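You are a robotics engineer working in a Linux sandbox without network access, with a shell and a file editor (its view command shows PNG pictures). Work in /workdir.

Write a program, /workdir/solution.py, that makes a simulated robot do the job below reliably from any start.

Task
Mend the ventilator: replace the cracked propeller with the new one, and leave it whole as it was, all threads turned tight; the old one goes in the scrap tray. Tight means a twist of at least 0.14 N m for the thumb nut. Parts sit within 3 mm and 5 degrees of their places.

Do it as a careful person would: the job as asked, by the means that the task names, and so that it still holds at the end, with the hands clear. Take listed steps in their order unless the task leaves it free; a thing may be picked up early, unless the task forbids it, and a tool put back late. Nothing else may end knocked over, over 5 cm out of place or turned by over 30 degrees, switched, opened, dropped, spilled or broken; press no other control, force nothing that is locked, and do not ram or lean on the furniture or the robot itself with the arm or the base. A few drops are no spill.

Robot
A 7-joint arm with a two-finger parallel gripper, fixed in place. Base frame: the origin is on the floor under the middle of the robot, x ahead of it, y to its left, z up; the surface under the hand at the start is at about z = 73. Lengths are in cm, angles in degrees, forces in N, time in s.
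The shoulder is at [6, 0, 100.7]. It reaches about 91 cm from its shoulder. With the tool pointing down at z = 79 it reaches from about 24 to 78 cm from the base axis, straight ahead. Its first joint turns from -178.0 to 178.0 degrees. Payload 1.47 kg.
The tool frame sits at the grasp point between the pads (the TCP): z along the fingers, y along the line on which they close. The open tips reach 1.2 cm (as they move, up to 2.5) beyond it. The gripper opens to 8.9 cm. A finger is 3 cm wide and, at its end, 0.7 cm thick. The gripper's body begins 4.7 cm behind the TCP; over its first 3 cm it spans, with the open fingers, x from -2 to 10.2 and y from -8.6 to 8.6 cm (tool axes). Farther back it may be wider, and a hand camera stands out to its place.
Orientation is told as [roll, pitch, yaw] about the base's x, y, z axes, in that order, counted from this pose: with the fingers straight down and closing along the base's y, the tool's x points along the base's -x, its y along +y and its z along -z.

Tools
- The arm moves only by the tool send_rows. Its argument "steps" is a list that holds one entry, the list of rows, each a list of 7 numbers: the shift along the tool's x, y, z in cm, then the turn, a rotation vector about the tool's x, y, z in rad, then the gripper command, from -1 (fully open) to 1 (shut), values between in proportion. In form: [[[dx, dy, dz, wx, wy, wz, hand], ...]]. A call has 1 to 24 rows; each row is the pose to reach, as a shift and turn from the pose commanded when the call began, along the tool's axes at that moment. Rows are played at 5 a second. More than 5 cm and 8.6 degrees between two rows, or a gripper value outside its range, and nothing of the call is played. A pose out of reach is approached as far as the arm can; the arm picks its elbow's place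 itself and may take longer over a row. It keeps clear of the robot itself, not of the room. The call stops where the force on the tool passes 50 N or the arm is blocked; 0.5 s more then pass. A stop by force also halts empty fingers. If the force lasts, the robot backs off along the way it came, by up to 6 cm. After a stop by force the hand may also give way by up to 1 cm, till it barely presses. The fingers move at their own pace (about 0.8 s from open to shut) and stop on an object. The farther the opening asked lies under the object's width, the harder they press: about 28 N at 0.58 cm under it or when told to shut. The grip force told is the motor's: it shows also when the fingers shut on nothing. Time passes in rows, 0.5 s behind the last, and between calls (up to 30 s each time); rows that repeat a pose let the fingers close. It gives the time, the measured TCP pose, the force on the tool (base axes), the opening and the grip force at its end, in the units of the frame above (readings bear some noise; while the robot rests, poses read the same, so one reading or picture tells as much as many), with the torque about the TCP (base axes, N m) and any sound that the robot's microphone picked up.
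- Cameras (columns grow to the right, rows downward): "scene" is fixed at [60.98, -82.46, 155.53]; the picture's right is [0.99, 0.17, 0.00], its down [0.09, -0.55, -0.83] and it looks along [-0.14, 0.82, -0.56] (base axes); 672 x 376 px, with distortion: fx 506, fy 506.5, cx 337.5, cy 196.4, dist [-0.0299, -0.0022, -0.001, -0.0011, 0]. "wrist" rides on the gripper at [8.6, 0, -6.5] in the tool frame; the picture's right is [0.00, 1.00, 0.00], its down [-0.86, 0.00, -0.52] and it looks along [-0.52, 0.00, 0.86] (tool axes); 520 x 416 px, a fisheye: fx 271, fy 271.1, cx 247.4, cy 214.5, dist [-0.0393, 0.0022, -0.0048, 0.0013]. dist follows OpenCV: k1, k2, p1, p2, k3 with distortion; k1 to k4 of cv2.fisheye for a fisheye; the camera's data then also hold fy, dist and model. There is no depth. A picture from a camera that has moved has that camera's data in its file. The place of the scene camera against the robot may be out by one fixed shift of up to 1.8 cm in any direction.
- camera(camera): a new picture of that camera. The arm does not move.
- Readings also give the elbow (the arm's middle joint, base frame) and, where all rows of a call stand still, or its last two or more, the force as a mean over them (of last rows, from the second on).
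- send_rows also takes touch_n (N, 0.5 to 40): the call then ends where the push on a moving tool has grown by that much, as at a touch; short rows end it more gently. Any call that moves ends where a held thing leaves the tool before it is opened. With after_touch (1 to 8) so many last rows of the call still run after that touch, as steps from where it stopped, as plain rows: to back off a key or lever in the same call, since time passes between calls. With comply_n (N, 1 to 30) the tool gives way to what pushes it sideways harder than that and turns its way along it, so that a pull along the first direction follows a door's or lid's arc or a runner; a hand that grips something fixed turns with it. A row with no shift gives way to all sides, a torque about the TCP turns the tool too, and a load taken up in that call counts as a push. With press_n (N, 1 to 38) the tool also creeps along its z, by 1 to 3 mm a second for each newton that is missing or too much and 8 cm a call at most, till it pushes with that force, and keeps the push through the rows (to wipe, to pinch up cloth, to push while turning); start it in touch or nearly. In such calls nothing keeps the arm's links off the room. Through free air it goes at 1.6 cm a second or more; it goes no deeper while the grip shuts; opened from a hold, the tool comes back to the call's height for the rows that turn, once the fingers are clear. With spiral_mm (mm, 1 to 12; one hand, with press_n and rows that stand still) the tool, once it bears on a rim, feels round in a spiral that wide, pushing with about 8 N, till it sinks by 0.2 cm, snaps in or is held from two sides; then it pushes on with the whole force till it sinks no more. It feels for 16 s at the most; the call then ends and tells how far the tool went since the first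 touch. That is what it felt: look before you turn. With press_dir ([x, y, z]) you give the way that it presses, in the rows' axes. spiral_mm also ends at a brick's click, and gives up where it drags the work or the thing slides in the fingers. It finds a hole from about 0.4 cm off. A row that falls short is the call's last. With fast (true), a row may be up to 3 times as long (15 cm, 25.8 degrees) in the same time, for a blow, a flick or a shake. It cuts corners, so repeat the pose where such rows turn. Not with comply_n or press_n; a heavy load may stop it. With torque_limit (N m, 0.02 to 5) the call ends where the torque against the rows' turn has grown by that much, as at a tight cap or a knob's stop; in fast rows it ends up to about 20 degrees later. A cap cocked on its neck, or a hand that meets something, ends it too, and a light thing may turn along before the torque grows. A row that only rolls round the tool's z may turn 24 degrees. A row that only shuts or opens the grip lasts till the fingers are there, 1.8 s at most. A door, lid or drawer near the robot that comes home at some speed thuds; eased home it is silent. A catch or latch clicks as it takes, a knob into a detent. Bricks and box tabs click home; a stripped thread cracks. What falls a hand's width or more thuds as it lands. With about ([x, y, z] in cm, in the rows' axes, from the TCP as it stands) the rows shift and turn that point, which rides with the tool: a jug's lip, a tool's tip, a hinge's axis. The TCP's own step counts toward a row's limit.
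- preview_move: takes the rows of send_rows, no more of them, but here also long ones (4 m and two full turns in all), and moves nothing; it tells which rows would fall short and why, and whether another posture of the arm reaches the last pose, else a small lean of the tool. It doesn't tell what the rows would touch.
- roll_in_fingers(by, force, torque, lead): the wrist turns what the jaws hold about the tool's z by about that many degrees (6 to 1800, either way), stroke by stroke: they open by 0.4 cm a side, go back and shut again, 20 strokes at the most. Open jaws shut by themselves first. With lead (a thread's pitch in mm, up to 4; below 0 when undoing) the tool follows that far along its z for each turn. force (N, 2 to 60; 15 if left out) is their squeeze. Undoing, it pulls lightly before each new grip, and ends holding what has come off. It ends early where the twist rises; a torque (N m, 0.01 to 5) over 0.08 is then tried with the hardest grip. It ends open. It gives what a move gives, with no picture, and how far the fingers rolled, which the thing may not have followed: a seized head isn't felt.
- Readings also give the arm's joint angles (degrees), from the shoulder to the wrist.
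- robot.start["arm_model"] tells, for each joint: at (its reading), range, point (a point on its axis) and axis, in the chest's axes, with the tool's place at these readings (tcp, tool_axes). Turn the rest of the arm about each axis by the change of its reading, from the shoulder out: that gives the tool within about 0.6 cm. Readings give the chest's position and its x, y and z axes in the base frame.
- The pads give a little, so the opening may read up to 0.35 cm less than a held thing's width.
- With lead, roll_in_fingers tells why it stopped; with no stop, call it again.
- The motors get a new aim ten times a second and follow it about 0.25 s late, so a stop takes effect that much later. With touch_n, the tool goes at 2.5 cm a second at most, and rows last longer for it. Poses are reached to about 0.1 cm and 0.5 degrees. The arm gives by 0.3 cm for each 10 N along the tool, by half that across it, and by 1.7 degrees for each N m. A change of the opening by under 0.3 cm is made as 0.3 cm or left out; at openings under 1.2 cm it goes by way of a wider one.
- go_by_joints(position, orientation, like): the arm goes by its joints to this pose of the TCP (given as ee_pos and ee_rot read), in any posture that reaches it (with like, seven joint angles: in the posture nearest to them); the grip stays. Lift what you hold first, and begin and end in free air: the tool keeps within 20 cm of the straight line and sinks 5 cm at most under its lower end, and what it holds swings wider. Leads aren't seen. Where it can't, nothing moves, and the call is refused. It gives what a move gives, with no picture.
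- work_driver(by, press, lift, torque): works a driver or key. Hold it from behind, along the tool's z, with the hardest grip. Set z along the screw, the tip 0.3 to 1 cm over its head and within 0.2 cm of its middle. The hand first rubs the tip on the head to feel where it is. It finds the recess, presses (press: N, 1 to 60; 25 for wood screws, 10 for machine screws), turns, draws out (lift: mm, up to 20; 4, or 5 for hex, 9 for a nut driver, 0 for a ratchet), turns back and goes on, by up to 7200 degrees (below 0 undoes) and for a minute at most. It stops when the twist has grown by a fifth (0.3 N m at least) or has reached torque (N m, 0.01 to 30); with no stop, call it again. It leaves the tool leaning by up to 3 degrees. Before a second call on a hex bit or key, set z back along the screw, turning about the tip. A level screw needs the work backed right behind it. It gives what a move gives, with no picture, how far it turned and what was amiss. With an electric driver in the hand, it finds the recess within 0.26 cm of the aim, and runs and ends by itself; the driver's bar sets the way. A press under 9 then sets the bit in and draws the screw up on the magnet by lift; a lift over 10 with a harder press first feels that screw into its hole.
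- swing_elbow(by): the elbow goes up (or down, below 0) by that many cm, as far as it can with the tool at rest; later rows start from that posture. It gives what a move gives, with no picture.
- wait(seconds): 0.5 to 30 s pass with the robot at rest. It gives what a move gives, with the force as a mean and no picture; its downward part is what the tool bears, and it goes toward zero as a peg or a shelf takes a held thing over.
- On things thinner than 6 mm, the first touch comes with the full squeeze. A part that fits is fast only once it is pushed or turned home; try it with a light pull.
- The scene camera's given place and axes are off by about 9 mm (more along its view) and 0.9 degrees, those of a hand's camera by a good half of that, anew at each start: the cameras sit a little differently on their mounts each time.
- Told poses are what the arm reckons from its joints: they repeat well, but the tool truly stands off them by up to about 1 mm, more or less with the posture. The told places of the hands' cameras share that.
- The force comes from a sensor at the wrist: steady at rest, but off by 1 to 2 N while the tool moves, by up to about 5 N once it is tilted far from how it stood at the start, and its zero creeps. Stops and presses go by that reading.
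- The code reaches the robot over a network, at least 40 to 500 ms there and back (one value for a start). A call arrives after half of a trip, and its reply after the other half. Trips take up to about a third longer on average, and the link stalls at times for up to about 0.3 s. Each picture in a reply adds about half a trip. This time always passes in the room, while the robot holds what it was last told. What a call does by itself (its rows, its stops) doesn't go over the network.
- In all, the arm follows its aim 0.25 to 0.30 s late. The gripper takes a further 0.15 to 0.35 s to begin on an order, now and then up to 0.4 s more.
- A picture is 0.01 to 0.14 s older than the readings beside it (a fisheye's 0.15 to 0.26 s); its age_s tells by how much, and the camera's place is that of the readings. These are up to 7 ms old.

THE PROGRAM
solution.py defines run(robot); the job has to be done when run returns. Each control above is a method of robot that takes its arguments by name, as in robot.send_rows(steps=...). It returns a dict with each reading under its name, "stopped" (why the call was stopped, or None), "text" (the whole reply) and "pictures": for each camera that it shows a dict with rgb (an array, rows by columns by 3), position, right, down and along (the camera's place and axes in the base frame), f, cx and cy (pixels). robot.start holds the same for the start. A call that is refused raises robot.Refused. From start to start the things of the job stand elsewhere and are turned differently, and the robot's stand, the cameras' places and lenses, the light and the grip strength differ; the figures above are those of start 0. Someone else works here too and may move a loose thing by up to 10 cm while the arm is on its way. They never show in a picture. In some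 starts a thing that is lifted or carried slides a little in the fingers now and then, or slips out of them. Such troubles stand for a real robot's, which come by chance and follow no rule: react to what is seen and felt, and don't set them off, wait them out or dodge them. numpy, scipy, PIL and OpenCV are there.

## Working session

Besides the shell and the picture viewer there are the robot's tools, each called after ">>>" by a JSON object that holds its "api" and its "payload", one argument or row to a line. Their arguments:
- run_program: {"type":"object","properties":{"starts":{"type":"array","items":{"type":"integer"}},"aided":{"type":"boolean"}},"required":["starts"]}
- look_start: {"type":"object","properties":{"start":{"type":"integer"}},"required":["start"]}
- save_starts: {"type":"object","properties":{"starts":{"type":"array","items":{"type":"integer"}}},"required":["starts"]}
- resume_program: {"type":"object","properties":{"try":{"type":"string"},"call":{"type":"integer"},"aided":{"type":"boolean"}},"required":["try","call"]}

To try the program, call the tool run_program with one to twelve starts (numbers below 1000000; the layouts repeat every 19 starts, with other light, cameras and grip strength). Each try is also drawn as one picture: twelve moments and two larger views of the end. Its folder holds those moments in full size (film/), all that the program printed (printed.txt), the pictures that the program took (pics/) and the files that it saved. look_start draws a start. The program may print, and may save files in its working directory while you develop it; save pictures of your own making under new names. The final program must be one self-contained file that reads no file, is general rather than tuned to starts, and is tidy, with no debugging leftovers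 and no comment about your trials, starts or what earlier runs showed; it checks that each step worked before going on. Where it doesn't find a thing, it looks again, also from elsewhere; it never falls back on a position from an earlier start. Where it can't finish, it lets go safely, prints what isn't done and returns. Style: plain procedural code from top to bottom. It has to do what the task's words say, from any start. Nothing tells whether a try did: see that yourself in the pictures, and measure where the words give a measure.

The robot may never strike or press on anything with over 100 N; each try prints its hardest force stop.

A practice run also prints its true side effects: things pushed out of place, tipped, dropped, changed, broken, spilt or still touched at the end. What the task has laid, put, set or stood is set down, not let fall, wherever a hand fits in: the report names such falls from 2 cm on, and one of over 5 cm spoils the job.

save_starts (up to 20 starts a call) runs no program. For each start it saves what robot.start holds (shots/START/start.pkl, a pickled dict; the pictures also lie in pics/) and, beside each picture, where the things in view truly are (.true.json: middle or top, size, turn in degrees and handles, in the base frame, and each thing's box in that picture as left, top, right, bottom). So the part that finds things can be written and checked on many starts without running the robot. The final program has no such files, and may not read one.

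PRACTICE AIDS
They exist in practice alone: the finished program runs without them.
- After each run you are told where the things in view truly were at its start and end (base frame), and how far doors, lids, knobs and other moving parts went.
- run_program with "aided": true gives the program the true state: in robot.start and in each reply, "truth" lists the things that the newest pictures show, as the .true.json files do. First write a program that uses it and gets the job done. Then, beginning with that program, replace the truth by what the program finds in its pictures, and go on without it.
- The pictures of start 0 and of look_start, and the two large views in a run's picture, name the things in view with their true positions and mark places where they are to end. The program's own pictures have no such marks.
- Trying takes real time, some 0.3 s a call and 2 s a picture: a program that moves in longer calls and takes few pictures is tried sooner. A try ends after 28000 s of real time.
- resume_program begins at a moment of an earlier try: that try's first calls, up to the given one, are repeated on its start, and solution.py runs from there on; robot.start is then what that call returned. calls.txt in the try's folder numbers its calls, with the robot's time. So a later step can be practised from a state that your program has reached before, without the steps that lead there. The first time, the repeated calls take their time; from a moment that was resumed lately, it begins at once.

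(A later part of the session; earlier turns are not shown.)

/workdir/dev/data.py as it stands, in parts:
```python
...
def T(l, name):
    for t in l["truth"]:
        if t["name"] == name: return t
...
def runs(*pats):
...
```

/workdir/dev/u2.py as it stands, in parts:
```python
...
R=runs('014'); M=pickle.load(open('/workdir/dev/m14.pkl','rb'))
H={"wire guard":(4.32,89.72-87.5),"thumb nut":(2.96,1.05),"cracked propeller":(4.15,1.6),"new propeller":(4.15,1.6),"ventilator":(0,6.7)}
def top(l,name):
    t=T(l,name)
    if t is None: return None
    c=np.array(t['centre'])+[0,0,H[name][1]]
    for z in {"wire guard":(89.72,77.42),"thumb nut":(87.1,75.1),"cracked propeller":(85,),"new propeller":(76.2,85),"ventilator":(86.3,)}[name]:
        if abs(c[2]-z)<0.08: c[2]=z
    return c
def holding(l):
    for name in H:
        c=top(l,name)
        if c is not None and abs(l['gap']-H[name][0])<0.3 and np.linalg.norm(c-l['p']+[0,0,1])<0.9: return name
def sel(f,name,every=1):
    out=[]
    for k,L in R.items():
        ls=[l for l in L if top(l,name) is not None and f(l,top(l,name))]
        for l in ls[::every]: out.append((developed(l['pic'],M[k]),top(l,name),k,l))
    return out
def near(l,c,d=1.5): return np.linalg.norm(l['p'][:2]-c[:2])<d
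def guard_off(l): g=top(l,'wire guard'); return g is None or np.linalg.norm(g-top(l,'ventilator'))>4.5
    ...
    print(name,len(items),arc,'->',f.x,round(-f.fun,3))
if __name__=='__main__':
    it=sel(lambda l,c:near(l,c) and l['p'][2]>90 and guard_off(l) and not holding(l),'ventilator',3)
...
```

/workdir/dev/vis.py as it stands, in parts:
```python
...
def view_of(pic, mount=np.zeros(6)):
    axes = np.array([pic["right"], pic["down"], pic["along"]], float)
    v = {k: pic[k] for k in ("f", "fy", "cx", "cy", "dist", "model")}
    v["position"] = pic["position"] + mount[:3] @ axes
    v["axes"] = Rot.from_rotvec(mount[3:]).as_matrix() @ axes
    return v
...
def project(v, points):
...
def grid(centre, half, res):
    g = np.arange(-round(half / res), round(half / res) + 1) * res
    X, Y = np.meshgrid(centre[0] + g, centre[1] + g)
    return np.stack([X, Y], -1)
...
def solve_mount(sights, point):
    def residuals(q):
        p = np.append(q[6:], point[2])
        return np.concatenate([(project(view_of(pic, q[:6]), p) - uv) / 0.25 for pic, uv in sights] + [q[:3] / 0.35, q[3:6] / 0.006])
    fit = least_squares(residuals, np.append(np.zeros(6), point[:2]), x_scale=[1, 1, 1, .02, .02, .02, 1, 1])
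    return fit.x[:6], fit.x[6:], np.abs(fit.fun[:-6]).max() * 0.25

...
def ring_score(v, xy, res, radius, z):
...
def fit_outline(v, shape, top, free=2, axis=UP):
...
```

```bash
cd /workdir; cat > dev/u3.py <<'E'
from u2 import *
RIM=[(8.38,0.25,0,360),(8.41,5.0,60,300)]
GUARD=[(8.33,3.55,0,360),(9.27,3.42,0,360),(2.1,0.08,0,360)]
NUT=[(1.46,0.56,70,290)]
NUTH=[(1.35,0.29,110,250),(1.31,2.26,-55,55)]
HUB=[(2.12,0.06,0,360),(0.42,0.05,0,360)]
def coarse(v,shape,c,half,res):
    xy=grid(c,half,res)
    sc=sum(ring_score(v,xy,res,a[0],c[2]-a[1]) for a in shape)/len(shape)
    i=np.unravel_index(sc.argmax(),sc.shape); return np.append(xy[i],c[2]),sc[i],sc[np.linalg.norm(xy-xy[i],axis=2)>1.2].max()
def report(name,items,shape,free,half=11,res=0.15):
    E=[];t0=time.time()
    for v,c,k,l in items:
        g,a,b=coarse(v,shape,c+[0.53,-0.41,0],half,res)
        p,ax,s=fit_outline(v,shape,g,free)
        e=l['R'].T@(p-c); E.append([*e,a,b,s,np.degrees(np.arccos(ax[2]))])
        if np.linalg.norm(e)>0.3: print('   bad',k,l['n'],l['tag'],l['p'][2],np.array(E[-1]))
    E=np.array(E); ok=np.linalg.norm(E[:,:3],axis=1)<0.6
    print(name,len(E),'mean',E[ok,:3].mean(0),'sd',E[ok,:3].std(0),'coarse min',E[ok,3].min().round(2),'second max',E[ok,4].max().round(2),'fine',E[ok,5].min().round(3),E[ok,5].max().round(3),'tilt',E[ok,6].max().round(1),'t',round((time.time()-t0)/len(E),2))
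if __name__=='__main__':
    it=sel(lambda l,c:near(l,c) and l['p'][2]>90 and guard_off(l) and not holding(l),'ventilator',2)
    report('rim2',it,RIM,2); report('rim3',it,RIM,3); report('rim5',it,RIM,5)
    for h in ("thumb nut","new propeller","wire guard"):
        it=sel(lambda l,c:near(l,c) and l['p'][2]>91.2 and holding(l)==h,'ventilator',2)
        report('rim with '+h,it,RIM,2)
    it=sel(lambda l,c:near(l,c) and l['p'][2]-c[2]>3 and not holding(l),'wire guard',2)
    report('guard2',it,GUARD,2); report('guard3',it,GUARD,3); report('guard5',it,GUARD,5)
    it=sel(lambda l,c:near(l,c) and l['p'][2]-c[2]<3 and not holding(l),'wire guard',1)
    report('guard low',it,GUARD,2)
    for lo,hi in((12,30),(5,12),(2.5,5),(0,2.5)):
        it=sel(lambda l,c:near(l,c) and hi>l['p'][2]-c[2]>lo and c[2]<76 and not holding(l),'thumb nut',1)
        report(f'nut table {lo}',it,NUT,2,res=0.1)
        it=sel(lambda l,c:near(l,c) and hi>l['p'][2]-c[2]>lo and c[2]==76.2 and not holding(l),'new propeller',1)
        report(f'new table {lo}',it,HUB,2,half=3,res=0.07)
    it=sel(lambda l,c:near(l,c) and l['p'][2]-c[2]>2.5 and c[2]==87.1 and guard_off(l) and not holding(l),'thumb nut',1)
    report('nut shaft',it,NUT,2,half=2,res=0.07)
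    it=sel(lambda l,c:near(l,c) and l['p'][2]-c[2]>2.5 and c[2]==85 and (top(l,'thumb nut') is None or top(l,'thumb nut')[2]<80) and not holding(l),'cracked propeller',1)
    report('old shaft',it,HUB[:1],2,half=2,res=0.07)
E
cd dev; python3 u3.py
```

```text
   bad 014_start17 54 look 93.92 [ 0.26  0.26 -0.    0.68  0.32  0.16  0.  ]
   bad 014_start17 92 take/look 91.09 [0.37 0.06 0.   0.54 0.28 0.12 0.  ]
   bad 014_start17 183 look 93.96 [0.34 0.09 0.   0.68 0.35 0.15 0.  ]
rim2 30 mean [ 0.05  0.03 -0.  ] sd [0.12 0.09 0.  ] coarse min 0.44 second max 0.4 fine 0.072 0.234 tilt 0.0 t 0.04
   bad 014_start12 51 look 94.17 [ 0.18  0.07 -0.24  0.69  0.32  0.2   0.  ]
   bad 014_start12 59 look 90.96 [ 0.18 -0.   -0.35  0.44  0.26  0.17  0.  ]
   bad 014_start12 115 look 94.07 [ 0.2   0.04 -0.3   0.71  0.23  0.23  0.  ]
   bad 014_start12 194 look 94.04 [ 0.16  0.05 -0.29  0.66  0.39  0.21  0.  ]
   bad 014_start17 54 look 93.92 [0.23 0.25 0.04 0.68 0.32 0.16 0.  ]
   bad 014_start17 59 look 91.06 [-0.23  0.01  0.37  0.52  0.21  0.18  0.  ]
   bad 014_start17 92 take/look 91.09 [0.29 0.06 0.17 0.54 0.28 0.15 0.  ]
   bad 014_start17 183 look 93.96 [0.3  0.12 0.13 0.68 0.35 0.16 0.  ]
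rim3 30 mean [ 0.07  0.04 -0.03] sd [0.11 0.07 0.14] coarse min 0.44 second max 0.4 fine 0.146 0.237 tilt 0.0 t 0.04
   bad 014_start12 59 look 90.96 [ 0.21 -0.09 -0.3   0.44  0.26  0.18  1.02]
   bad 014_start12 115 look 94.07 [ 0.21 -0.03 -0.28  0.71  0.23  0.23  0.56]
   bad 014_start12 194 look 94.04 [ 0.16  0.05 -0.28  0.66  0.39  0.21  0.13]
   bad 014_start17 54 look 93.92 [0.16 0.4  0.1  0.68 0.32 0.18 2.  ]
   bad 014_start17 92 take/look 91.09 [0.34 0.07 0.39 0.54 0.28 0.16 1.96]
   bad 014_start17 183 look 93.96 [0.35 0.23 0.33 0.68 0.35 0.19 2.48]
rim5 30 mean [ 0.09  0.04 -0.02] sd [0.1  0.1  0.14] coarse min 0.44 second max 0.4 fine 0.107 0.239 tilt 2.5 t 0.05
rim with thumb nut 8 mean [0.01 0.03 0.  ] sd [0.08 0.09 0.  ] coarse min 0.55 second max 0.31 fine 0.088 0.159 tilt 0.0 t 0.04
   bad 014_start1 156 carry/look 93.99 [0.42 0.2  0.   0.26 0.26 0.04 0.  ]
   bad 014_start5 129 carry/look 94.01 [0.19 0.52 0.   0.3  0.23 0.04 0.  ]
   bad 014_start5 134 aim/look 91.6 [ 0.46  0.24 -0.    0.34  0.2   0.05  0.  ]
   bad 014_start10 130 carry/look 94.06 [0.32 0.35 0.   0.23 0.2  0.03 0.  ]
   bad 014_start12 133 carry/look 93.99 [ 0.44 -9.   -0.02  0.3   0.25  0.05  0.  ]
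   bad 014_start12 139 aim/look 91.58 [-0.01  0.33  0.    0.3   0.25  0.05  0.  ]
   bad 014_start17 165 carry/look 94.07 [0.29 0.36 0.   0.36 0.29 0.03 0.  ]
   bad 014_start17 174 aim/look 91.59 [ 0.36 -0.08  0.    0.37  0.21  0.06  0.  ]
rim with new propeller 14 mean [0.17 0.17 0.  ] sd [0.17 0.18 0.  ] coarse min 0.23 second max 0.29 fine 0.03 0.087 tilt 0.0 t 0.04
   bad 014_start12 31 take/look 91.52 [ 0.05 -0.41 -0.01  0.45  0.25  0.1   0.  ]
   bad 014_start12 229 aim/look 92.54 [0.31 0.24 0.   0.34 0.31 0.06 0.  ]
   bad 014_start16 32 take/look 91.45 [4.99 8.98 0.14 0.27 0.25 0.05 0.  ]
   bad 014_start17 39 take/look 94.02 [ 1.85  1.82 -0.01  0.35  0.34  0.06  0.  ]
rim with wire guard 22 mean [ 0.03  0.01 -0.  ] sd [0.15 0.12 0.  ] coarse min 0.3 second max 0.33 fine 0.062 0.119 tilt 0.0 t 0.04
guard2 32 mean [ 0.03  0.03 -0.  ] sd [0.1  0.07 0.  ] coarse min 0.51 second max 0.46 fine 0.062 0.235 tilt 0.0 t 0.05
   bad 014_start12 19 take/look 93.96 [ 0.14  0.07 -0.35  0.56  0.22  0.15  0.  ]
   bad 014_start12 46 set_down/look 85.21 [ 0.1   0.1  -0.28  0.82  0.46  0.21  0.  ]
   bad 014_start12 211 take/look 94.05 [ 0.2   0.08 -0.25  0.87  0.44  0.22  0.  ]
   bad 014_start12 215 take/look 81.05 [ 0.23  0.09 -0.26  0.55  0.36  0.16  0.  ]
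   bad 014_start17 19 take/look 93.86 [-0.17  0.01  0.34  0.52  0.24  0.16  0.  ]
   bad 014_start17 24 take/look 93.32 [-0.14  0.03  0.31  0.51  0.26  0.14  0.  ]
   bad 014_start17 51 set_down/look 94.01 [-0.09  0.06  0.53  0.66  0.41  0.18  0.  ]
   bad 014_start17 232 take/look 85.19 [-0.16  0.01  0.37  0.65  0.45  0.16  0.  ]
   bad 014_start17 262 look 94.04 [-0.08 -0.01  0.37  0.54  0.28  0.17  0.  ]
guard3 32 mean [0.01 0.03 0.05] sd [0.1  0.05 0.2 ] coarse min 0.51 second max 0.46 fine 0.125 0.241 tilt 0.0 t 0.06
   bad 014_start12 19 take/look 93.96 [ 0.17 -0.07 -0.32  0.56  0.22  0.16  1.16]
   bad 014_start12 46 set_down/look 85.21 [ 0.12  0.06 -0.27  0.82  0.46  0.22  0.67]
   bad 014_start12 211 take/look 94.05 [ 0.24  0.04 -0.18  0.87  0.44  0.22  1.22]
   bad 014_start12 215 take/look 81.05 [ 0.22  0.02 -0.25  0.55  0.36  0.17  0.67]
   bad 014_start17 19 take/look 93.86 [-0.1   0.13  0.3   0.52  0.24  0.15  0.78]
   bad 014_start17 24 take/look 93.32 [-0.15  0.02  0.35  0.51  0.26  0.14  0.19]
   bad 014_start17 51 set_down/look 94.01 [-0.1   0.13  0.45  0.66  0.41  0.18  0.81]
   bad 014_start17 232 take/look 85.19 [-0.17 -0.05  0.39  0.65  0.45  0.17  0.66]
   bad 014_start17 262 look 94.04 [-0.1  -0.01  0.38  0.54  0.28  0.17  0.39]
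guard5 32 mean [0.02 0.02 0.04] sd [0.11 0.07 0.19] coarse min 0.51 second max 0.46 fine 0.109 0.242 tilt 1.2 t 0.07
   bad 014_start12 24 take/look 90.46 [-0.48  0.08  0.    0.43  0.27  0.07  0.  ]
   bad 014_start12 44 set_down/look 78.2 [-0.29  0.44  0.    0.4   0.32  0.06  0.  ]
   bad 014_start12 217 take/look 78.19 [-0.16  0.33 -0.    0.43  0.32  0.06  0.  ]
   bad 014_start12 246 look 90.48 [-0.5   0.    0.    0.47  0.26  0.07  0.  ]
   bad 014_start17 47 set_down/look 78.19 [ 0.74  0.12 -0.    0.49  0.34  0.06  0.  ]
   bad 014_start17 236 take/look 78.26 [ 0.75 -0.2   0.    0.46  0.32  0.05  0.  ]
   bad 014_start17 260 look 90.63 [0.21 0.26 0.   0.45 0.3  0.05 0.  ]
guard low 30 mean [-0.02  0.06  0.  ] sd [0.17 0.11 0.  ] coarse min 0.4 second max 0.36 fine 0.054 0.159 tilt 0.0 t 0.06
nut table 12 14 mean [0.09 0.03 0.  ] sd [0.08 0.05 0.  ] coarse min 0.95 second max 0.5 fine 0.381 0.453 tilt 0.0 t 0.04
new table 12 26 mean [0.02 0.01 0.  ] sd [0.09 0.09 0.  ] coarse min 0.85 second max 0.28 fine 0.246 0.345 tilt 0.0 t 0.02
nut table 5 14 mean [-0.01  0.04 -0.  ] sd [0.09 0.06 0.  ] coarse min 0.85 second max 0.62 fine 0.348 0.429 tilt 0.0 t 0.04
new table 5 28 mean [0.   0.01 0.  ] sd [0.07 0.08 0.  ] coarse min 0.66 second max 0.34 fine 0.176 0.369 tilt 0.0 t 0.02
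nut table 2.5 7 mean [-0.1   0.04 -0.  ] sd [0.13 0.08 0.  ] coarse min 0.77 second max 0.59 fine 0.328 0.431 tilt 0.0 t 0.03
new table 2.5 8 mean [0.   0.01 0.  ] sd [0.06 0.06 0.  ] coarse min 0.8 second max 0.33 fine 0.181 0.345 tilt 0.0 t 0.02
   bad 014_start10 79 set_down/look 75.87 [-0.39 -0.03 -0.    0.87  0.45  0.42  0.  ]
   bad 014_start10 159 take/look 75.96 [-0.37 -0.04 -0.    0.87  0.49  0.4   0.  ]
   bad 014_start12 81 set_down/look 75.99 [-0.54  0.05  0.    0.78  0.53  0.32  0.  ]
   bad 014_start12 158 take/look 75.99 [-0.52  0.05  0.    0.74  0.56  0.32  0.  ]
   bad 014_start16 80 set_down/look 76.01 [-0.33  0.1  -0.    0.81  0.43  0.32  0.  ]
   bad 014_start16 159 take/look 75.97 [-0.33  0.05  0.    0.82  0.47  0.3   0.  ]
nut table 0 14 mean [-0.21  0.03  0.  ] sd [0.2  0.07 0.  ] coarse min 0.74 second max 0.58 fine 0.299 0.422 tilt 0.0 t 0.04
new table 0 9 mean [-0.02  0.01  0.  ] sd [0.09 0.07 0.01] coarse min 0.77 second max 0.4 fine 0.181 0.291 tilt 0.0 t 0.02
   bad 014_start12 59 look 90.96 [-0.35 -0.03  0.    0.87  0.5   0.29  0.  ]
nut shaft 31 mean [-0.14  0.    0.  ] sd [0.09 0.06 0.  ] coarse min 0.78 second max 0.55 fine 0.245 0.417 tilt 0.0 t 0.01
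old shaft 15 mean [ 0.02 -0.03 -0.  ] sd [0.08 0.05 0.  ] coarse min 0.59 second max 0.38 fine 0.099 0.228 tilt 0.0 t 0.01
```

```bash
cd /workdir/dev; cat > u4.py <<'E'
from vis import *
np.set_printoptions(precision=3, suppress=True, linewidth=200)
DOWN=np.diag([-1.,1,-1]); rng=np.random.default_rng(0)
def pic(p,yaw):
    R=Rot.from_euler('z',yaw,degrees=True).as_matrix()@DOWN
    return dict(position=p+R@[8.6,0,-6.5],right=R@[0,1,0],down=R@[-.855,0,-.518],along=R@[-.518,0,.855],f=271,fy=271,cx=247.4,cy=214.5,dist=[-0.0393,0.0022,-0.0048,0.0013],model='fisheye')
def trial(views,far=0):
    E=[]
    for _ in range(150):
        m=np.append(rng.normal(0,.33,3),rng.normal(0,.005,3)); b=np.array([60,0,76.2]); s=[]
        for yaw,z,d in views:
            p=np.array([60-max(d,far),0,z])
            s.append((pic(p,yaw),project(view_of(pic(p+rng.normal(0,.02,3),yaw),m),b)+rng.normal(0,.15,2)))
        q,xy,res=solve_mount(s,b); e=[]
        P=pic(np.array([0,0,0.]),0); vt,ve=view_of(P,m),view_of(P,q)
        for x in ([0,0,-1],[0,0,-8],[0,0,-18]):
            c=(x-vt['position'])@vt['axes'].T; e+=list(c@ve['axes']+ve['position']-x)
        E.append(e)
    print(np.std(E,0),[project(view_of(p),b).round() .tolist() for p,_ in s][-4:])
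old=[(-20,96,0),(-20,84,0),(-110,84,0),(-200,84,0),(-200,94,0),(-110,94,0)]
trial(old); trial(old,8)
new=[(-20,94,0),(-20,84,0),(-110,84,0),(-200,84,0),(-290,84,0),(-290,94,13),(-200,94,10),(-110,94,13),(-20,94,13)]
trial(new); trial(new,8)
new2=[(-20,94,0),(-20,84,0),(-140,84,0),(-260,84,0),(-260,93,16),(-180,93,10),(-100,93,16)]
trial(new2); trial(new2,8)
E
python3 u4.py
```

```text
[0.131 0.023 0.177 0.103 0.014 0.177 0.066 0.014 0.177] [[247.0, 214.0], [247.0, 214.0], [247.0, 159.0], [247.0, 159.0]]
[0.061 0.026 0.085 0.049 0.014 0.085 0.038 0.014 0.085] [[369.0, 176.0], [195.0, 90.0], [216.0, 81.0], [327.0, 134.0]]
[0.03  0.017 0.033 0.022 0.01  0.033 0.016 0.01  0.033] [[135.0, 201.0], [208.0, 61.0], [373.0, 121.0], [285.0, 258.0]]
[0.066 0.02  0.09  0.054 0.012 0.09  0.04  0.01  0.09 ] [[135.0, 201.0], [208.0, 61.0], [373.0, 121.0], [285.0, 258.0]]
[0.052 0.018 0.044 0.032 0.012 0.044 0.016 0.011 0.044] [[247.0, 214.0], [90.0, 144.0], [247.0, 53.0], [404.0, 144.0]]
[0.073 0.022 0.087 0.055 0.014 0.087 0.034 0.01  0.087] [[124.0, 195.0], [90.0, 144.0], [247.0, 53.0], [404.0, 144.0]]
```

```bash
cd /workdir/dev; python3 - <<'E'
from data import *
for k,L in runs('014').items():
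    prev=None; out=[]
    for l in L:
        t=T(l,'new propeller'); v=T(l,'ventilator')
        if t and v and t['centre'][2]>80 and np.linalg.norm(np.subtract(t['centre'],v['centre'])[:2])<1:
            d=(t['yaw']-v['yaw']+45)%90-45
            if d!=prev: out.append(f"{l['n']}:z{t['centre'][2]}:{d}")
            prev=d
    print(k,out)
E
cd ..; for s in 1 3 5 10 12 16; do echo == $s; grep -A3 "touch_n': 3, 'n': 2[0-9]" runs/014_start$s/trace.txt | grep -v CAM | sed 's/the force on the tool changed by as much as was asked.*/TOUCH/' | cut -c1-330; grep -B3 -m1 "'by': 720" runs/014_start$s/trace.txt | grep -v CAM | sed 's/the force on the tool changed by as much as was asked.*/TOUCH/' | cut -c1-230;  grep "torque asked" runs/014_start$s/trace.txt | cut -c90-260; grep "   {'n': 2, 'd': \[0.0, 0.0, 0.0" runs/014_start$s/trace.txt | cut -c45-150; grep -B1 -A12 "press_n': 10," runs/014_start$s/trace.txt | grep -v CAM | cut -c1-190 | grep -v "rise\| move  {'n'"; done 2>&1 | head -120
```

```text
014_start1 ['156:z91.2:-1.0', '160:z88.8:0.0', '165:z83.4:-10.0']
014_start3 ['148:z91.2:-3.0', '159:z83.4:-11.0', '162:z83.4:-9.0']
014_start5 ['129:z91.3:0.0', '142:z83.4:-1.0', '232:z83.4:0.0']
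014_start7 []
014_start10 ['130:z91.3:-1.0']
014_start12 ['133:z91.3:-1.0', '143:z83.4:-2.0']
014_start16 ['131:z91.3:-1.0', '134:z88.9:0.0', '139:z88.9:-1.0', '142:z83.4:-4.0']
014_start17 ['165:z91.2:-7.0', '176:z83.5:-9.0', '178:z83.4:-13.0']
== 1
161 t373.7 move  {'touch_n': 3, 'n': 23, 'd': [-0.01, -0.01, 5.5]} -> [50.15, 24.87, 86.2] [0.0, -0.1, -81.0] F[0.1, 0.0, 1.3] T[0.04, 0.02, 0.01] g4.11 j7=-63.8 
162 t374.9 move  {'touch_n': 3, 'n': 4, 'd': [0.05, 0.1, 0.7]} -> [50.14, 24.86, 86.2] [-0.1, -0.1, -81.0] F[-0.2, -0.3, 1.1] T[0.02, 0.02, 0.0] g4.11 j7=-63.8 stopped in row 2: TOUCH
164 t382.9 still  {'press_n': 8, 'spiral_mm': 4, 'n': 5, 'd': [0.0, 0.0, 0.0]} -> [50.19, 24.6, 86.15] [0.5, 0.5, -80.3] F[-1.66, -0.34, 7.48] T[-0.09, -0.07, -0.01] g3.87 j7=-65.3 the tool went since the first touch: [-0.03, -0.31, -0.03] | stopped in row 5: it sank and bears again, or is held from two sides; the commanded pose
194 t413.7 still  {'press_n': 5, 'n': 5, 'd': [0.0, 0.0, 0.0]} -> [50.2, 24.9, 89.08] [0.1, -0.2, -0.5] F[-2.32, -1.04, 4.88] T[-0.08, 0.05, 0.0] g2.93 j7=-146.5 
196 t457.1  roll_in_fingers {'by': 720, 'force': 25, 'lead': 1.25, 'torque': 0.25} -> [50.18, 24.83, 88.52] [-0.6, -0.4, 179.3] F[0.06, 0.37, 0.75] T[-0.08, 0.0, 0.0] g4.44 j7=30.6 fingers rolled: 720.0 | strokes: 5
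.19, 24.84, 88.24] [0.1, -1.0, 179.5] F[0.08, 0.31, 0.72] T[-0.05, -0.01, 0.0] g4.44 j7=31.6 fingers rolled: 673.0 | strokes: 7 | stopped: the twist at the wrist rose to t
-> [50.17, 24.86, 88.25] [0.1, 0.2, 179.4] F[0.4, 0.4, 1.1] T[0.01, 0.04, 0.19] g2.97 j7=32.2 
-> [50.17, 24.86, 88.25] [0.1, 0.1, 178.7] F[0.3, 0.0, 0.9] T[0.01, 0.01, 0.21] g2.97 j7=32.9 
240 t617.9 still  {'press_n': 10, 'comply_n': 3, 'n': 8, 'd': [0.0, 0.0, 0.0]} -> [50.2, 24.92, 90.62] [0.1, 0.2, -60.8] F[-1.63, -0.86, 7.98] T[-0.13, 0.21, 0.01] g4.31 j7=-86.7 
241 t620.2 still  {'press_n': 18, 'comply_n': 3, 'n': 8, 'd': [0.0, 0.0, 0.0]} -> [50.19, 24.92, 90.58] [0.4, 0.1, -60.8] F[-2.53, -1.2, 15.88] T[-0.18, 0.28, 0.0] g4.31 j7=-86.6 
242 t622.5 still  {'press_n': 25, 'comply_n': 3, 'n': 8, 'd': [0.0, 0.0, 0.0]} -> [50.16, 24.87, 90.53] [0.7, 0.0, -60.7] F[-3.49, -1.88, 22.73] T[-0.13, 0.28, 0.0] g4.31 j7=-86.6 heard: sna
244 t625.0 still  {'press_n': 1, 'comply_n': 2, 'n': 8, 'd': [0.0, 0.0, 0.0]} -> [50.15, 24.88, 90.53] [0.7, -0.2, -60.7] F[3.07, 1.81, 3.84] T[-0.1, 0.22, 0.01] g4.31 j7=-86.4 
245 t627.3 still  {'press_n': 1, 'comply_n': 2, 'n': 8, 'd': [0.0, 0.0, 0.0]} -> [50.15, 24.88, 90.53] [0.7, -0.2, -60.7] F[1.14, 0.64, 0.34] T[-0.12, 0.21, 0.0] g4.31 j7=-86.4 
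246 t629.6 still  {'press_n': 1, 'comply_n': 2, 'n': 8, 'd': [0.0, 0.0, 0.0]} -> [50.15, 24.88, 90.53] [0.7, -0.3, -60.7] F[1.05, 0.71, 0.45] T[-0.13, 0.17, 0.0] g4.31 j7=-86.3 
247 t631.1 grip  {'n': 1, 'd': [0.0, 0.0, 0.0]} -> [50.13, 24.87, 90.53] [1.4, -0.2, -60.7] F[0.41, 0.35, 0.78] T[-0.03, -0.02, 0.0] g6.51 j7=-86.5 
== 3
156 t376.1 move  {'touch_n': 3, 'n': 24, 'd': [-0.01, 0.01, 5.5]} -> [53.76, 32.49, 87.93] [-0.1, -0.1, -73.8] F[-0.1, 1.3, -1.0] T[-0.01, -0.02, -0.01] g4.07 j7=-57.5 stopped in row 17: TOUCH
158 t394.6 still  {'press_n': 8, 'spiral_mm': 4, 'n': 5, 'd': [0.0, 0.0, 0.0]} -> [53.84, 32.34, 86.15] [0.4, -0.6, -74.1] F[-0.39, 0.4, 6.72] T[-0.11, -0.05, -0.01] g3.89 j7=-56.5 the tool went since the first touch: [0.03, -0.14, 0.0]
189 t426.7 still  {'press_n': 5, 'n': 5, 'd': [0.0, 0.0, 0.0]} -> [53.85, 32.51, 88.74] [0.0, 0.2, 4.1] F[0.95, -0.73, 4.45] T[-0.06, -0.01, -0.02] g2.92 j7=-134.7 
191 t470.0  roll_in_fingers {'by': 720, 'force': 25, 'lead': 1.25, 'torque': 0.25} -> [53.75, 32.48, 88.46] [-0.4, -0.6, -176.5] F[-0.42, 0.16, -0.33] T[-0.02, -0.05, 0.0] g4.44 j7=33.4 fingers rolled: 720.0 | strokes: 5
.84, 32.49, 87.99] [-0.2, -0.1, -176.3] F[-0.29, 0.18, -0.19] T[-0.03, -0.04, -0.01] g4.44 j7=33.4 fingers rolled: 673.0 | strokes: 7 | stopped: the twist at the wrist ros
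-> [53.85, 32.5, 88.0] [0.3, -0.1, -176.4] F[-0.4, 0.0, -0.1] T[0.0, -0.04, 0.17] g2.96 j7=33.8 
-> [53.85, 32.5, 88.0] [0.2, -0.1, -177.2] F[-0.4, -0.2, -0.3] T[0.0, -0.03, 0.16] g2.96 j7=34.5 
-> [53.84, 32.5, 88.0] [0.2, -0.1, -177.8] F[-0.2, -0.1, -0.2] T[-0.01, -0.03, 0.19] g2.96 j7=35.1 
-> [53.84, 32.5, 88.0] [0.2, -0.1, -178.5] F[-0.4, -0.3, 0.0] T[-0.01, -0.05, 0.27] g2.96 j7=35.7 
241 t641.2 still  {'press_n': 10, 'comply_n': 3, 'n': 8, 'd': [0.0, 0.0, 0.0]} -> [53.87, 32.5, 90.59] [0.0, 0.2, -55.8] F[-1.39, -2.01, 7.98] T[-0.07, -0.05, -0.01] g4.37 j7=-81.8 
242 t643.4 still  {'press_n': 18, 'comply_n': 3, 'n': 8, 'd': [0.0, 0.0, 0.0]} -> [53.88, 32.5, 90.58] [0.0, 0.1, -55.8] F[-2.28, -2.73, 15.77] T[-0.04, 0.09, -0.02] g4.37 j7=-81.8 
243 t645.7 still  {'press_n': 25, 'comply_n': 3, 'n': 8, 'd': [0.0, 0.0, 0.0]} -> [53.87, 32.5, 90.57] [0.1, 0.0, -55.8] F[-1.98, -2.27, 22.69] T[-0.12, 0.09, -0.01] g4.37 j7=-81.7 
244 t648.0 still  {'press_n': 31, 'comply_n': 3, 'n': 8, 'd': [0.0, 0.0, 0.0]} -> [53.87, 32.45, 90.48] [0.1, 0.0, -55.8] F[-2.36, -2.21, 28.79] T[-0.23, 0.28, -0.02] g4.37 j7=-81.7 heard: s
246 t650.4 still  {'press_n': 1, 'comply_n': 2, 'n': 8, 'd': [0.0, 0.0, 0.0]} -> [53.86, 32.44, 90.48] [0.2, 0.2, -55.7] F[3.56, 3.09, 5.49] T[-0.35, 0.41, -0.03] g4.37 j7=-82.0 
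247 t652.7 still  {'press_n': 1, 'comply_n': 2, 'n': 8, 'd': [0.0, 0.0, 0.0]} -> [53.86, 32.44, 90.48] [0.2, 0.3, -55.7] F[1.18, 1.52, 0.53] T[-0.18, 0.22, -0.03] g4.37 j7=-82.0 
248 t654.9 still  {'press_n': 1, 'comply_n': 2, 'n': 8, 'd': [0.0, 0.0, 0.0]} -> [53.86, 32.44, 90.48] [0.2, 0.3, -55.7] F[-1.22, 1.28, -0.09] T[-0.3, 0.44, 0.02] g4.37 j7=-82.0 
249 t656.2 grip  {'n': 1, 'd': [0.0, 0.0, 0.0]} -> [53.86, 32.42, 90.43] [0.6, 0.0, -55.7] F[-0.05, 0.63, 0.15] T[-0.03, -0.02, -0.01] g6.51 j7=-81.7 
== 5
135 t390.6 move  {'touch_n': 3, 'n': 24, 'd': [0.04, -0.01, 5.5]} -> [58.1, 41.62, 86.09] [-0.1, 0.0, -81.0] F[-0.2, -0.5, -0.5] T[0.07, -0.04, -0.01] g4.13 j7=-52.8 
136 t392.2 move  {'touch_n': 3, 'n': 4, 'd': [0.01, 0.02, 0.59]} -> [58.12, 41.63, 86.09] [0.0, 0.1, -81.0] F[-0.5, -0.8, 0.1] T[0.11, -0.08, -0.02] g4.13 j7=-52.8 stopped in row 3: TOUCH
138 t400.5 still  {'press_n': 8, 'spiral_mm': 4, 'n': 5, 'd': [0.0, 0.0, 0.0]} -> [58.05, 41.53, 86.07] [0.5, 0.8, -80.7] F[-0.93, -1.83, 6.71] T[0.08, -0.02, -0.03] g4.13 j7=-53.1 the tool went since the first touch: [-0.08, -0.12, -0.01] | stopped in row 5: it sank and bears again, or is held from two sides; the commanded pose
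172 t447.7 still  {'press_n': 5, 'n': 5, 'd': [0.0, 0.0, 0.0]} -> [58.23, 41.62, 88.81] [-0.1, -0.1, 8.4] F[0.37, -0.85, 4.35] T[0.0, -0.11, 0.0] g2.96 j7=-138.9 
174 t492.6  roll_in_fingers {'by': 720, 'force': 25, 'lead': 1.25, 'torque': 0.25} -> [58.06, 41.57, 88.65] [-0.5, -0.7, -171.6] F[-0.42, -0.53, -0.66] T[0.07, -0.1, -0.02] g4.49 j7=31.1 fingers rolled: 720.0 | strokes: 5
.14, 41.62, 88.37] [0.0, 0.3, 177.9] F[-0.51, -0.33, -0.45] T[0.04, -0.09, -0.02] g4.45 j7=42.4 fingers rolled: 1.0 | strokes: 2 | stopped: the twist at the wrist rose to 
-> [58.13, 41.62, 88.37] [-0.1, -0.3, 177.9] F[-0.4, -0.3, 0.0] T[-0.01, -0.06, 0.19] g2.96 j7=42.1 
-> [58.13, 41.62, 88.37] [-0.1, -0.3, 177.6] F[0.1, -0.4, -0.1] T[0.0, -0.04, 0.36] g2.96 j7=42.4 
223 t679.9 still  {'press_n': 10, 'comply_n': 3, 'n': 8, 'd': [0.0, 0.0, 0.0]} -> [58.13, 41.63, 90.62] [0.0, 0.4, -51.8] F[-1.82, -2.27, 7.64] T[-0.02, -0.07, -0.01] g4.33 j7=-80.8 
224 t682.5 still  {'press_n': 18, 'comply_n': 3, 'n': 8, 'd': [0.0, 0.0, 0.0]} -> [58.13, 41.63, 90.61] [0.1, 0.2, -51.9] F[-2.44, -2.94, 15.77] T[-0.06, 0.13, -0.01] g4.33 j7=-80.6 
225 t685.0 still  {'press_n': 25, 'comply_n': 3, 'n': 8, 'd': [0.0, 0.0, 0.0]} -> [58.11, 41.62, 90.59] [0.6, 0.1, -51.9] F[-2.62, -2.77, 22.39] T[-0.17, 0.1, -0.01] g4.33 j7=-80.4 
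226 t687.5 still  {'press_n': 31, 'comply_n': 3, 'n': 8, 'd': [0.0, 0.0, 0.0]} -> [58.06, 41.6, 90.49] [0.7, 0.1, -51.9] F[-2.21, -2.48, 28.54] T[-0.23, 0.2, -0.01] g4.33 j7=-80.3 heard: sna
228 t690.7 still  {'press_n': 1, 'comply_n': 2, 'n': 8, 'd': [0.0, 0.0, 0.0]} -> [58.03, 41.61, 90.5] [0.7, 0.1, -51.7] F[2.62, 2.48, 6.29] T[-0.19, 0.13, -0.04] g4.33 j7=-80.5 
229 t693.3 still  {'press_n': 1, 'comply_n': 2, 'n': 8, 'd': [0.0, 0.0, 0.0]} -> [58.03, 41.61, 90.5] [0.7, 0.1, -51.7] F[-0.6, 0.56, 0.11] T[-0.11, 0.14, -0.06] g4.33 j7=-80.5 
230 t695.8 still  {'press_n': 1, 'comply_n': 2, 'n': 8, 'd': [0.0, 0.0, 0.0]} -> [58.03, 41.61, 90.5] [0.7, 0.1, -51.7] F[-0.86, -1.6, 0.58] T[-0.15, 0.1, -0.05] g4.33 j7=-80.5 
231 t697.6 grip  {'n': 1, 'd': [0.0, 0.0, 0.0]} -> [58.0, 41.64, 90.46] [1.2, 0.3, -51.7] F[0.5, -0.45, -0.18] T[0.02, -0.05, -0.01] g6.44 j7=-80.4 
== 10
140 t346.7 move  {'touch_n': 3, 'n': 23, 'd': [-0.01, 0.01, 5.5]} -> [45.2, 28.95, 86.14] [0.4, 0.3, -82.0] F[0.2, 0.0, -0.1] T[0.01, 0.04, 0.0] g4.11 j7=-57.3 
141 t347.8 move  {'touch_n': 3, 'n': 4, 'd': [0.01, 0.01, 0.64]} -> [45.2, 28.95, 86.14] [0.3, 0.2, -82.0] F[0.7, 0.0, 0.2] T[0.0, 0.15, 0.0] g4.11 j7=-57.3 stopped in row 2: TOUCH
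143 t355.6 still  {'press_n': 8, 'spiral_mm': 4, 'n': 5, 'd': [0.0, 0.0, 0.0]} -> [45.16, 28.88, 86.12] [0.5, 0.6, -81.5] F[-1.15, -1.08, 7.11] T[-0.1, 0.11, 0.0] g4.08 j7=-58.2 the tool went since the first touch: [-0.05, -0.1, -0.01] | stopped in row 5: it sank and bears again, or is held from two sides; the commanded pose is 
176 t390.5 still  {'press_n': 5, 'n': 5, 'd': [0.0, 0.0, 0.0]} -> [45.18, 29.04, 88.74] [0.0, 0.0, 6.6] F[-1.45, -1.44, 4.93] T[-0.05, 0.1, -0.01] g2.96 j7=-146.7 
178 t433.9  roll_in_fingers {'by': 720, 'force': 25, 'lead': 1.25, 'torque': 0.25} -> [45.17, 29.01, 88.58] [0.2, 0.5, -173.3] F[0.59, 0.05, -0.43] T[0.03, 0.15, 0.0] g4.49 j7=32.2 fingers rolled: 720.0 | strokes: 5
.18, 29.05, 88.32] [0.1, 0.2, -121.8] F[0.81, -0.24, -0.2] T[0.05, 0.11, 0.0] g4.44 j7=-18.7 fingers rolled: 1.0 | strokes: 2 | stopped: the twist at the wrist rose to the
-> [45.17, 29.05, 88.36] [0.1, 0.2, -121.9] F[0.6, -0.5, -0.3] T[0.03, 0.08, 0.19] g2.96 j7=-18.6 
-> [45.17, 29.05, 88.36] [0.1, 0.2, -122.3] F[0.6, -0.5, 0.0] T[0.03, 0.06, 0.38] g2.96 j7=-18.2 
230 t615.3 still  {'press_n': 10, 'comply_n': 3, 'n': 8, 'd': [0.0, 0.0, 0.0]} -> [45.24, 29.03, 90.64] [-0.1, 0.1, -53.6] F[-1.78, -1.11, 8.37] T[-0.1, 0.3, 0.0] g4.32 j7=-87.0 
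231 t617.5 still  {'press_n': 18, 'comply_n': 3, 'n': 8, 'd': [0.0, 0.0, 0.0]} -> [45.23, 29.03, 90.62] [0.1, 0.0, -53.6] F[-2.49, -1.42, 15.99] T[-0.17, 0.37, 0.0] g4.32 j7=-87.0 
232 t619.8 still  {'press_n': 25, 'comply_n': 3, 'n': 8, 'd': [0.0, 0.0, 0.0]} -> [45.18, 29.02, 90.57] [0.5, -0.1, -53.6] F[-2.46, -1.84, 22.96] T[-0.19, 0.36, 0.01] g4.32 j7=-86.9 
233 t622.0 still  {'press_n': 31, 'comply_n': 3, 'n': 8, 'd': [0.0, 0.0, 0.0]} -> [45.15, 29.0, 90.51] [0.3, -0.1, -53.5] F[-2.97, -1.98, 29.22] T[-0.24, 0.31, -0.22] g4.32 j7=-86.9 heard: s
235 t624.5 still  {'press_n': 1, 'comply_n': 2, 'n': 8, 'd': [0.0, 0.0, 0.0]} -> [45.1, 29.03, 90.51] [0.3, -0.3, -53.1] F[4.3, 2.85, 4.35] T[-0.16, 0.36, -0.2] g4.32 j7=-87.1 
236 t626.7 still  {'press_n': 1, 'comply_n': 2, 'n': 8, 'd': [0.0, 0.0, 0.0]} -> [45.1, 29.03, 90.51] [0.3, -0.3, -53.0] F[1.94, 0.94, 0.33] T[-0.16, 0.29, -0.2] g4.32 j7=-87.1 
237 t629.0 still  {'press_n': 1, 'comply_n': 2, 'n': 8, 'd': [0.0, 0.0, 0.0]} -> [45.1, 29.03, 90.51] [0.3, -0.3, -53.0] F[1.57, 0.83, 0.33] T[-0.12, 0.37, -0.17] g4.32 j7=-87.1 
238 t630.2 grip  {'n': 1, 'd': [0.0, 0.0, 0.0]} -> [45.12, 29.01, 90.49] [0.9, 0.1, -52.5] F[0.69, 0.33, 0.18] T[-0.04, 0.03, 0.01] g6.53 j7=-88.2 
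== 12
140 t358.3 move  {'touch_n': 3, 'n': 23, 'd': [-0.03, -0.01, 5.5]} -> [44.18, 35.01, 86.72] [-0.3, -0.4, -73.8] F[0.5, 1.0, -0.6] T[0.0, 0.05, 0.03] g4.07 j7=-56.3 stopped in row 21: TOUCH
142 t366.8 still  {'press_n': 8, 'spiral_mm': 4, 'n': 5, 'd': [0.0, 0.0, 0.0]} -> [44.15, 34.99, 86.08] [0.4, 0.2, -74.4] F[-0.37, 0.35, 6.88] T[0.0, 0.07, 0.01] g4.07 j7=-55.6 the tool went since the first touch: [-0.08, -0.05, 0.0] | stopped in row 5: it sank and bears again, or is held from two sides; the commanded pose is no
173 t400.4 still  {'press_n': 5, 'n': 5, 'd': [0.0, 0.0, 0.0]} -> [44.2, 34.96, 89.16] [0.1, 0.0, 12.9] F[-1.48, -1.01, 4.4] T[-0.05, 0.12, 0.02] g2.96 j7=-145.3 
175 t443.4  roll_in_fingers {'by': 720, 'force': 25, 'lead': 1.25, 'torque': 0.25} -> [44.21, 35.01, 88.58] [0.0, -0.6, -167.5] F[0.38, 0.3, 0.08] T[-0.03, 0.07, 0.01] g4.44 j7=32.2 fingers rolled: 720.0 | strokes: 5
.22, 35.03, 88.21] [0.0, 0.2, 179.2] F[0.31, 0.24, 0.04] T[-0.01, 0.03, 0.01] g4.44 j7=46.7 fingers rolled: 1.0 | strokes: 2 | stopped: the twist at the wrist rose to the 
-> [44.18, 35.03, 88.23] [0.3, -0.2, 179.2] F[0.7, 0.5, 0.3] T[-0.02, 0.06, 0.17] g2.96 j7=46.7 
-> [44.18, 35.03, 88.23] [0.2, -0.2, 178.5] F[0.7, 0.2, 0.1] T[0.0, 0.05, 0.28] g2.96 j7=47.2 
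237 t631.7 still  {'press_n': 10, 'comply_n': 3, 'n': 8, 'd': [0.0, 0.0, 0.0]} -> [44.29, 34.99, 90.64] [-0.1, 0.1, -47.4] F[-1.2, -1.33, 8.1] T[0.01, -0.04, 0.04] g4.33 j7=-84.8 
238 t634.0 still  {'press_n': 18, 'comply_n': 3, 'n': 8, 'd': [0.0, 0.0, 0.0]} -> [44.28, 35.0, 90.63] [0.0, 0.0, -47.5] F[-1.98, -2.61, 16.14] T[-0.15, 0.18, 0.02] g4.33 j7=-84.8 
239 t636.3 still  {'press_n': 25, 'comply_n': 3, 'n': 8, 'd': [0.0, 0.0, 0.0]} -> [44.28, 34.98, 90.61] [0.2, 0.0, -47.4] F[-1.87, -2.06, 22.74] T[-0.22, 0.27, 0.02] g4.33 j7=-84.8 
240 t638.6 still  {'press_n': 31, 'comply_n': 3, 'n': 8, 'd': [0.0, 0.0, 0.0]} -> [44.27, 34.96, 90.49] [0.3, 0.0, -47.4] F[-2.32, -1.96, 28.77] T[-0.32, 0.37, 0.02] g4.33 j7=-84.7 heard: sn
242 t641.2 still  {'press_n': 1, 'comply_n': 2, 'n': 8, 'd': [0.0, 0.0, 0.0]} -> [44.26, 34.96, 90.49] [0.3, -0.1, -47.4] F[3.7, 3.52, 4.85] T[-0.29, 0.22, 0.02] g4.33 j7=-84.7 
243 t643.5 still  {'press_n': 1, 'comply_n': 2, 'n': 8, 'd': [0.0, 0.0, 0.0]} -> [44.25, 34.95, 90.5] [0.4, -0.2, -47.4] F[1.9, 1.95, 0.26] T[-0.34, 0.38, 0.02] g4.33 j7=-84.7 
244 t645.9 still  {'press_n': 1, 'comply_n': 2, 'n': 8, 'd': [0.0, 0.0, 0.0]} -> [44.26, 34.96, 90.5] [0.4, -0.2, -47.4] F[-0.7, 0.01, 0.21] T[-0.34, 0.38, 0.0] g4.33 j7=-84.6 
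245 t647.1 grip  {'n': 1, 'd': [0.0, 0.0, 0.0]} -> [44.3, 34.98, 90.48] [1.4, -0.4, -47.4] F[-0.56, -0.14, 0.37] T[-0.03, 0.03, 0.01] g6.51 j7=-84.6 
== 16
140 t327.7 move  {'touch_n': 3, 'n': 24, 'd': [-0.01, 0.01, 5.5]} -> [38.57, 39.51, 86.11] [0.0, -0.4, -0.8] F[-0.1, 0.1, -0.5] T[-0.01, -0.01, 0.0] g4.04 j7=-117.1 
141 t328.7 move  {'touch_n': 3, 'n': 4, 'd': [0.04, 0.03, 0.61]} -> [38.58, 39.53, 86.08] [0.0, -0.4, -0.8] F[-0.1, -0.3, 0.2] T[0.02, 0.03, 0.01] g4.04 j7=-117.1 stopped in row 2: TOUCH
143 t336.3 still  {'press_n': 8, 'spiral_mm': 4, 'n': 5, 'd': [0.0, 0.0, 0.0]} -> [38.53, 39.42, 86.07] [0.8, -0.3, -0.5] F[-1.05, -1.22, 6.95] T[-0.06, 0.04, -0.01] g4.04 j7=-118.1 the tool went since the first touch: [-0.06, -0.11, -0.02] | stopped in row 5: it sank and bears again, or is held from two sides; the commanded pos
175 t367.4 still  {'press_n': 5, 'n': 5, 'd': [0.0, 0.0, 0.0]} -> [38.6, 39.53, 88.74] [0.1, -0.2, 20.4] F[1.23, -0.7, 4.77] T[0.0, 0.0, -0.03] g2.96 j7=-140.2 
177 t410.8  roll_in_fingers {'by': 720, 'force': 25, 'lead': 1.25, 'torque': 0.25} -> [38.53, 39.52, 88.48] [0.2, 0.5, -159.5] F[0.07, 0.09, -0.11] T[-0.02, 0.03, -0.01] g4.44 j7=34.6 fingers rolled: 720.0 | strokes: 5
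.53, 39.51, 88.21] [-0.2, -0.8, -161.4] F[0.16, 0.35, -0.05] T[-0.05, 0.03, -0.01] g4.44 j7=35.6 fingers rolled: 681.0 | strokes: 7 | stopped: the twist at the wrist rose 
-> [38.54, 39.52, 88.21] [-0.1, -0.1, -161.6] F[0.1, 0.2, 0.2] T[-0.02, 0.01, 0.2] g2.96 j7=36.3 
-> [38.54, 39.52, 88.21] [-0.1, -0.1, -162.2] F[0.1, 0.4, 0.0] T[-0.08, 0.0, 0.2] g2.96 j7=37.0 
-> [38.54, 39.52, 88.21] [0.0, -0.1, -162.8] F[0.3, 0.5, 0.1] T[-0.09, -0.01, 0.29] g2.96 j7=37.5 
224 t573.4 still  {'press_n': 10, 'comply_n': 3, 'n': 8, 'd': [0.0, 0.0, 0.0]} -> [38.58, 39.57, 90.55] [0.1, -0.1, -39.8] F[-1.7, -1.06, 8.21] T[-0.2, 0.15, -0.01] g4.36 j7=-83.7 
225 t575.6 still  {'press_n': 18, 'comply_n': 3, 'n': 8, 'd': [0.0, 0.0, 0.0]} -> [38.57, 39.58, 90.55] [0.1, 0.0, -39.8] F[-2.02, -1.9, 16.07] T[-0.29, 0.14, -0.01] g4.36 j7=-83.7 
226 t577.9 still  {'press_n': 25, 'comply_n': 3, 'n': 8, 'd': [0.0, 0.0, 0.0]} -> [38.57, 39.57, 90.52] [0.3, 0.0, -39.8] F[-2.35, -2.52, 23.33] T[-0.25, 0.27, -0.03] g4.36 j7=-83.8 
227 t580.1 still  {'press_n': 31, 'comply_n': 3, 'n': 8, 'd': [0.0, 0.0, 0.0]} -> [38.52, 39.54, 90.45] [0.2, -0.1, -39.8] F[-2.26, -2.28, 28.79] T[-0.29, 0.2, -0.03] g4.36 j7=-83.6 heard: s
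229 t582.5 still  {'press_n': 1, 'comply_n': 2, 'n': 8, 'd': [0.0, 0.0, 0.0]} -> [38.52, 39.53, 90.45] [0.2, -0.1, -39.7] F[2.78, 3.6, 4.05] T[-0.28, 0.12, 0.04] g4.36 j7=-83.8 
230 t584.7 still  {'press_n': 1, 'comply_n': 2, 'n': 8, 'd': [0.0, 0.0, 0.0]} -> [38.53, 39.52, 90.45] [0.2, 0.1, -39.7] F[1.31, 1.36, 0.25] T[-0.26, 0.15, 0.02] g4.36 j7=-84.0 
231 t586.9 still  {'press_n': 1, 'comply_n': 2, 'n': 8, 'd': [0.0, 0.0, 0.0]} -> [38.53, 39.52, 90.45] [0.2, 0.1, -39.7] F[0.91, 1.03, 0.33] T[-0.25, 0.15, 0.01] g4.36 j7=-84.0 
232 t588.1 grip  {'n': 1, 'd': [0.0, 0.0, 0.0]} -> [38.51, 39.51, 90.34] [0.5, -0.2, -39.7] F[0.3, 0.57, 0.71] T[-0.07, 0.03, -0.01] g6.52 j7=-83.6 
```

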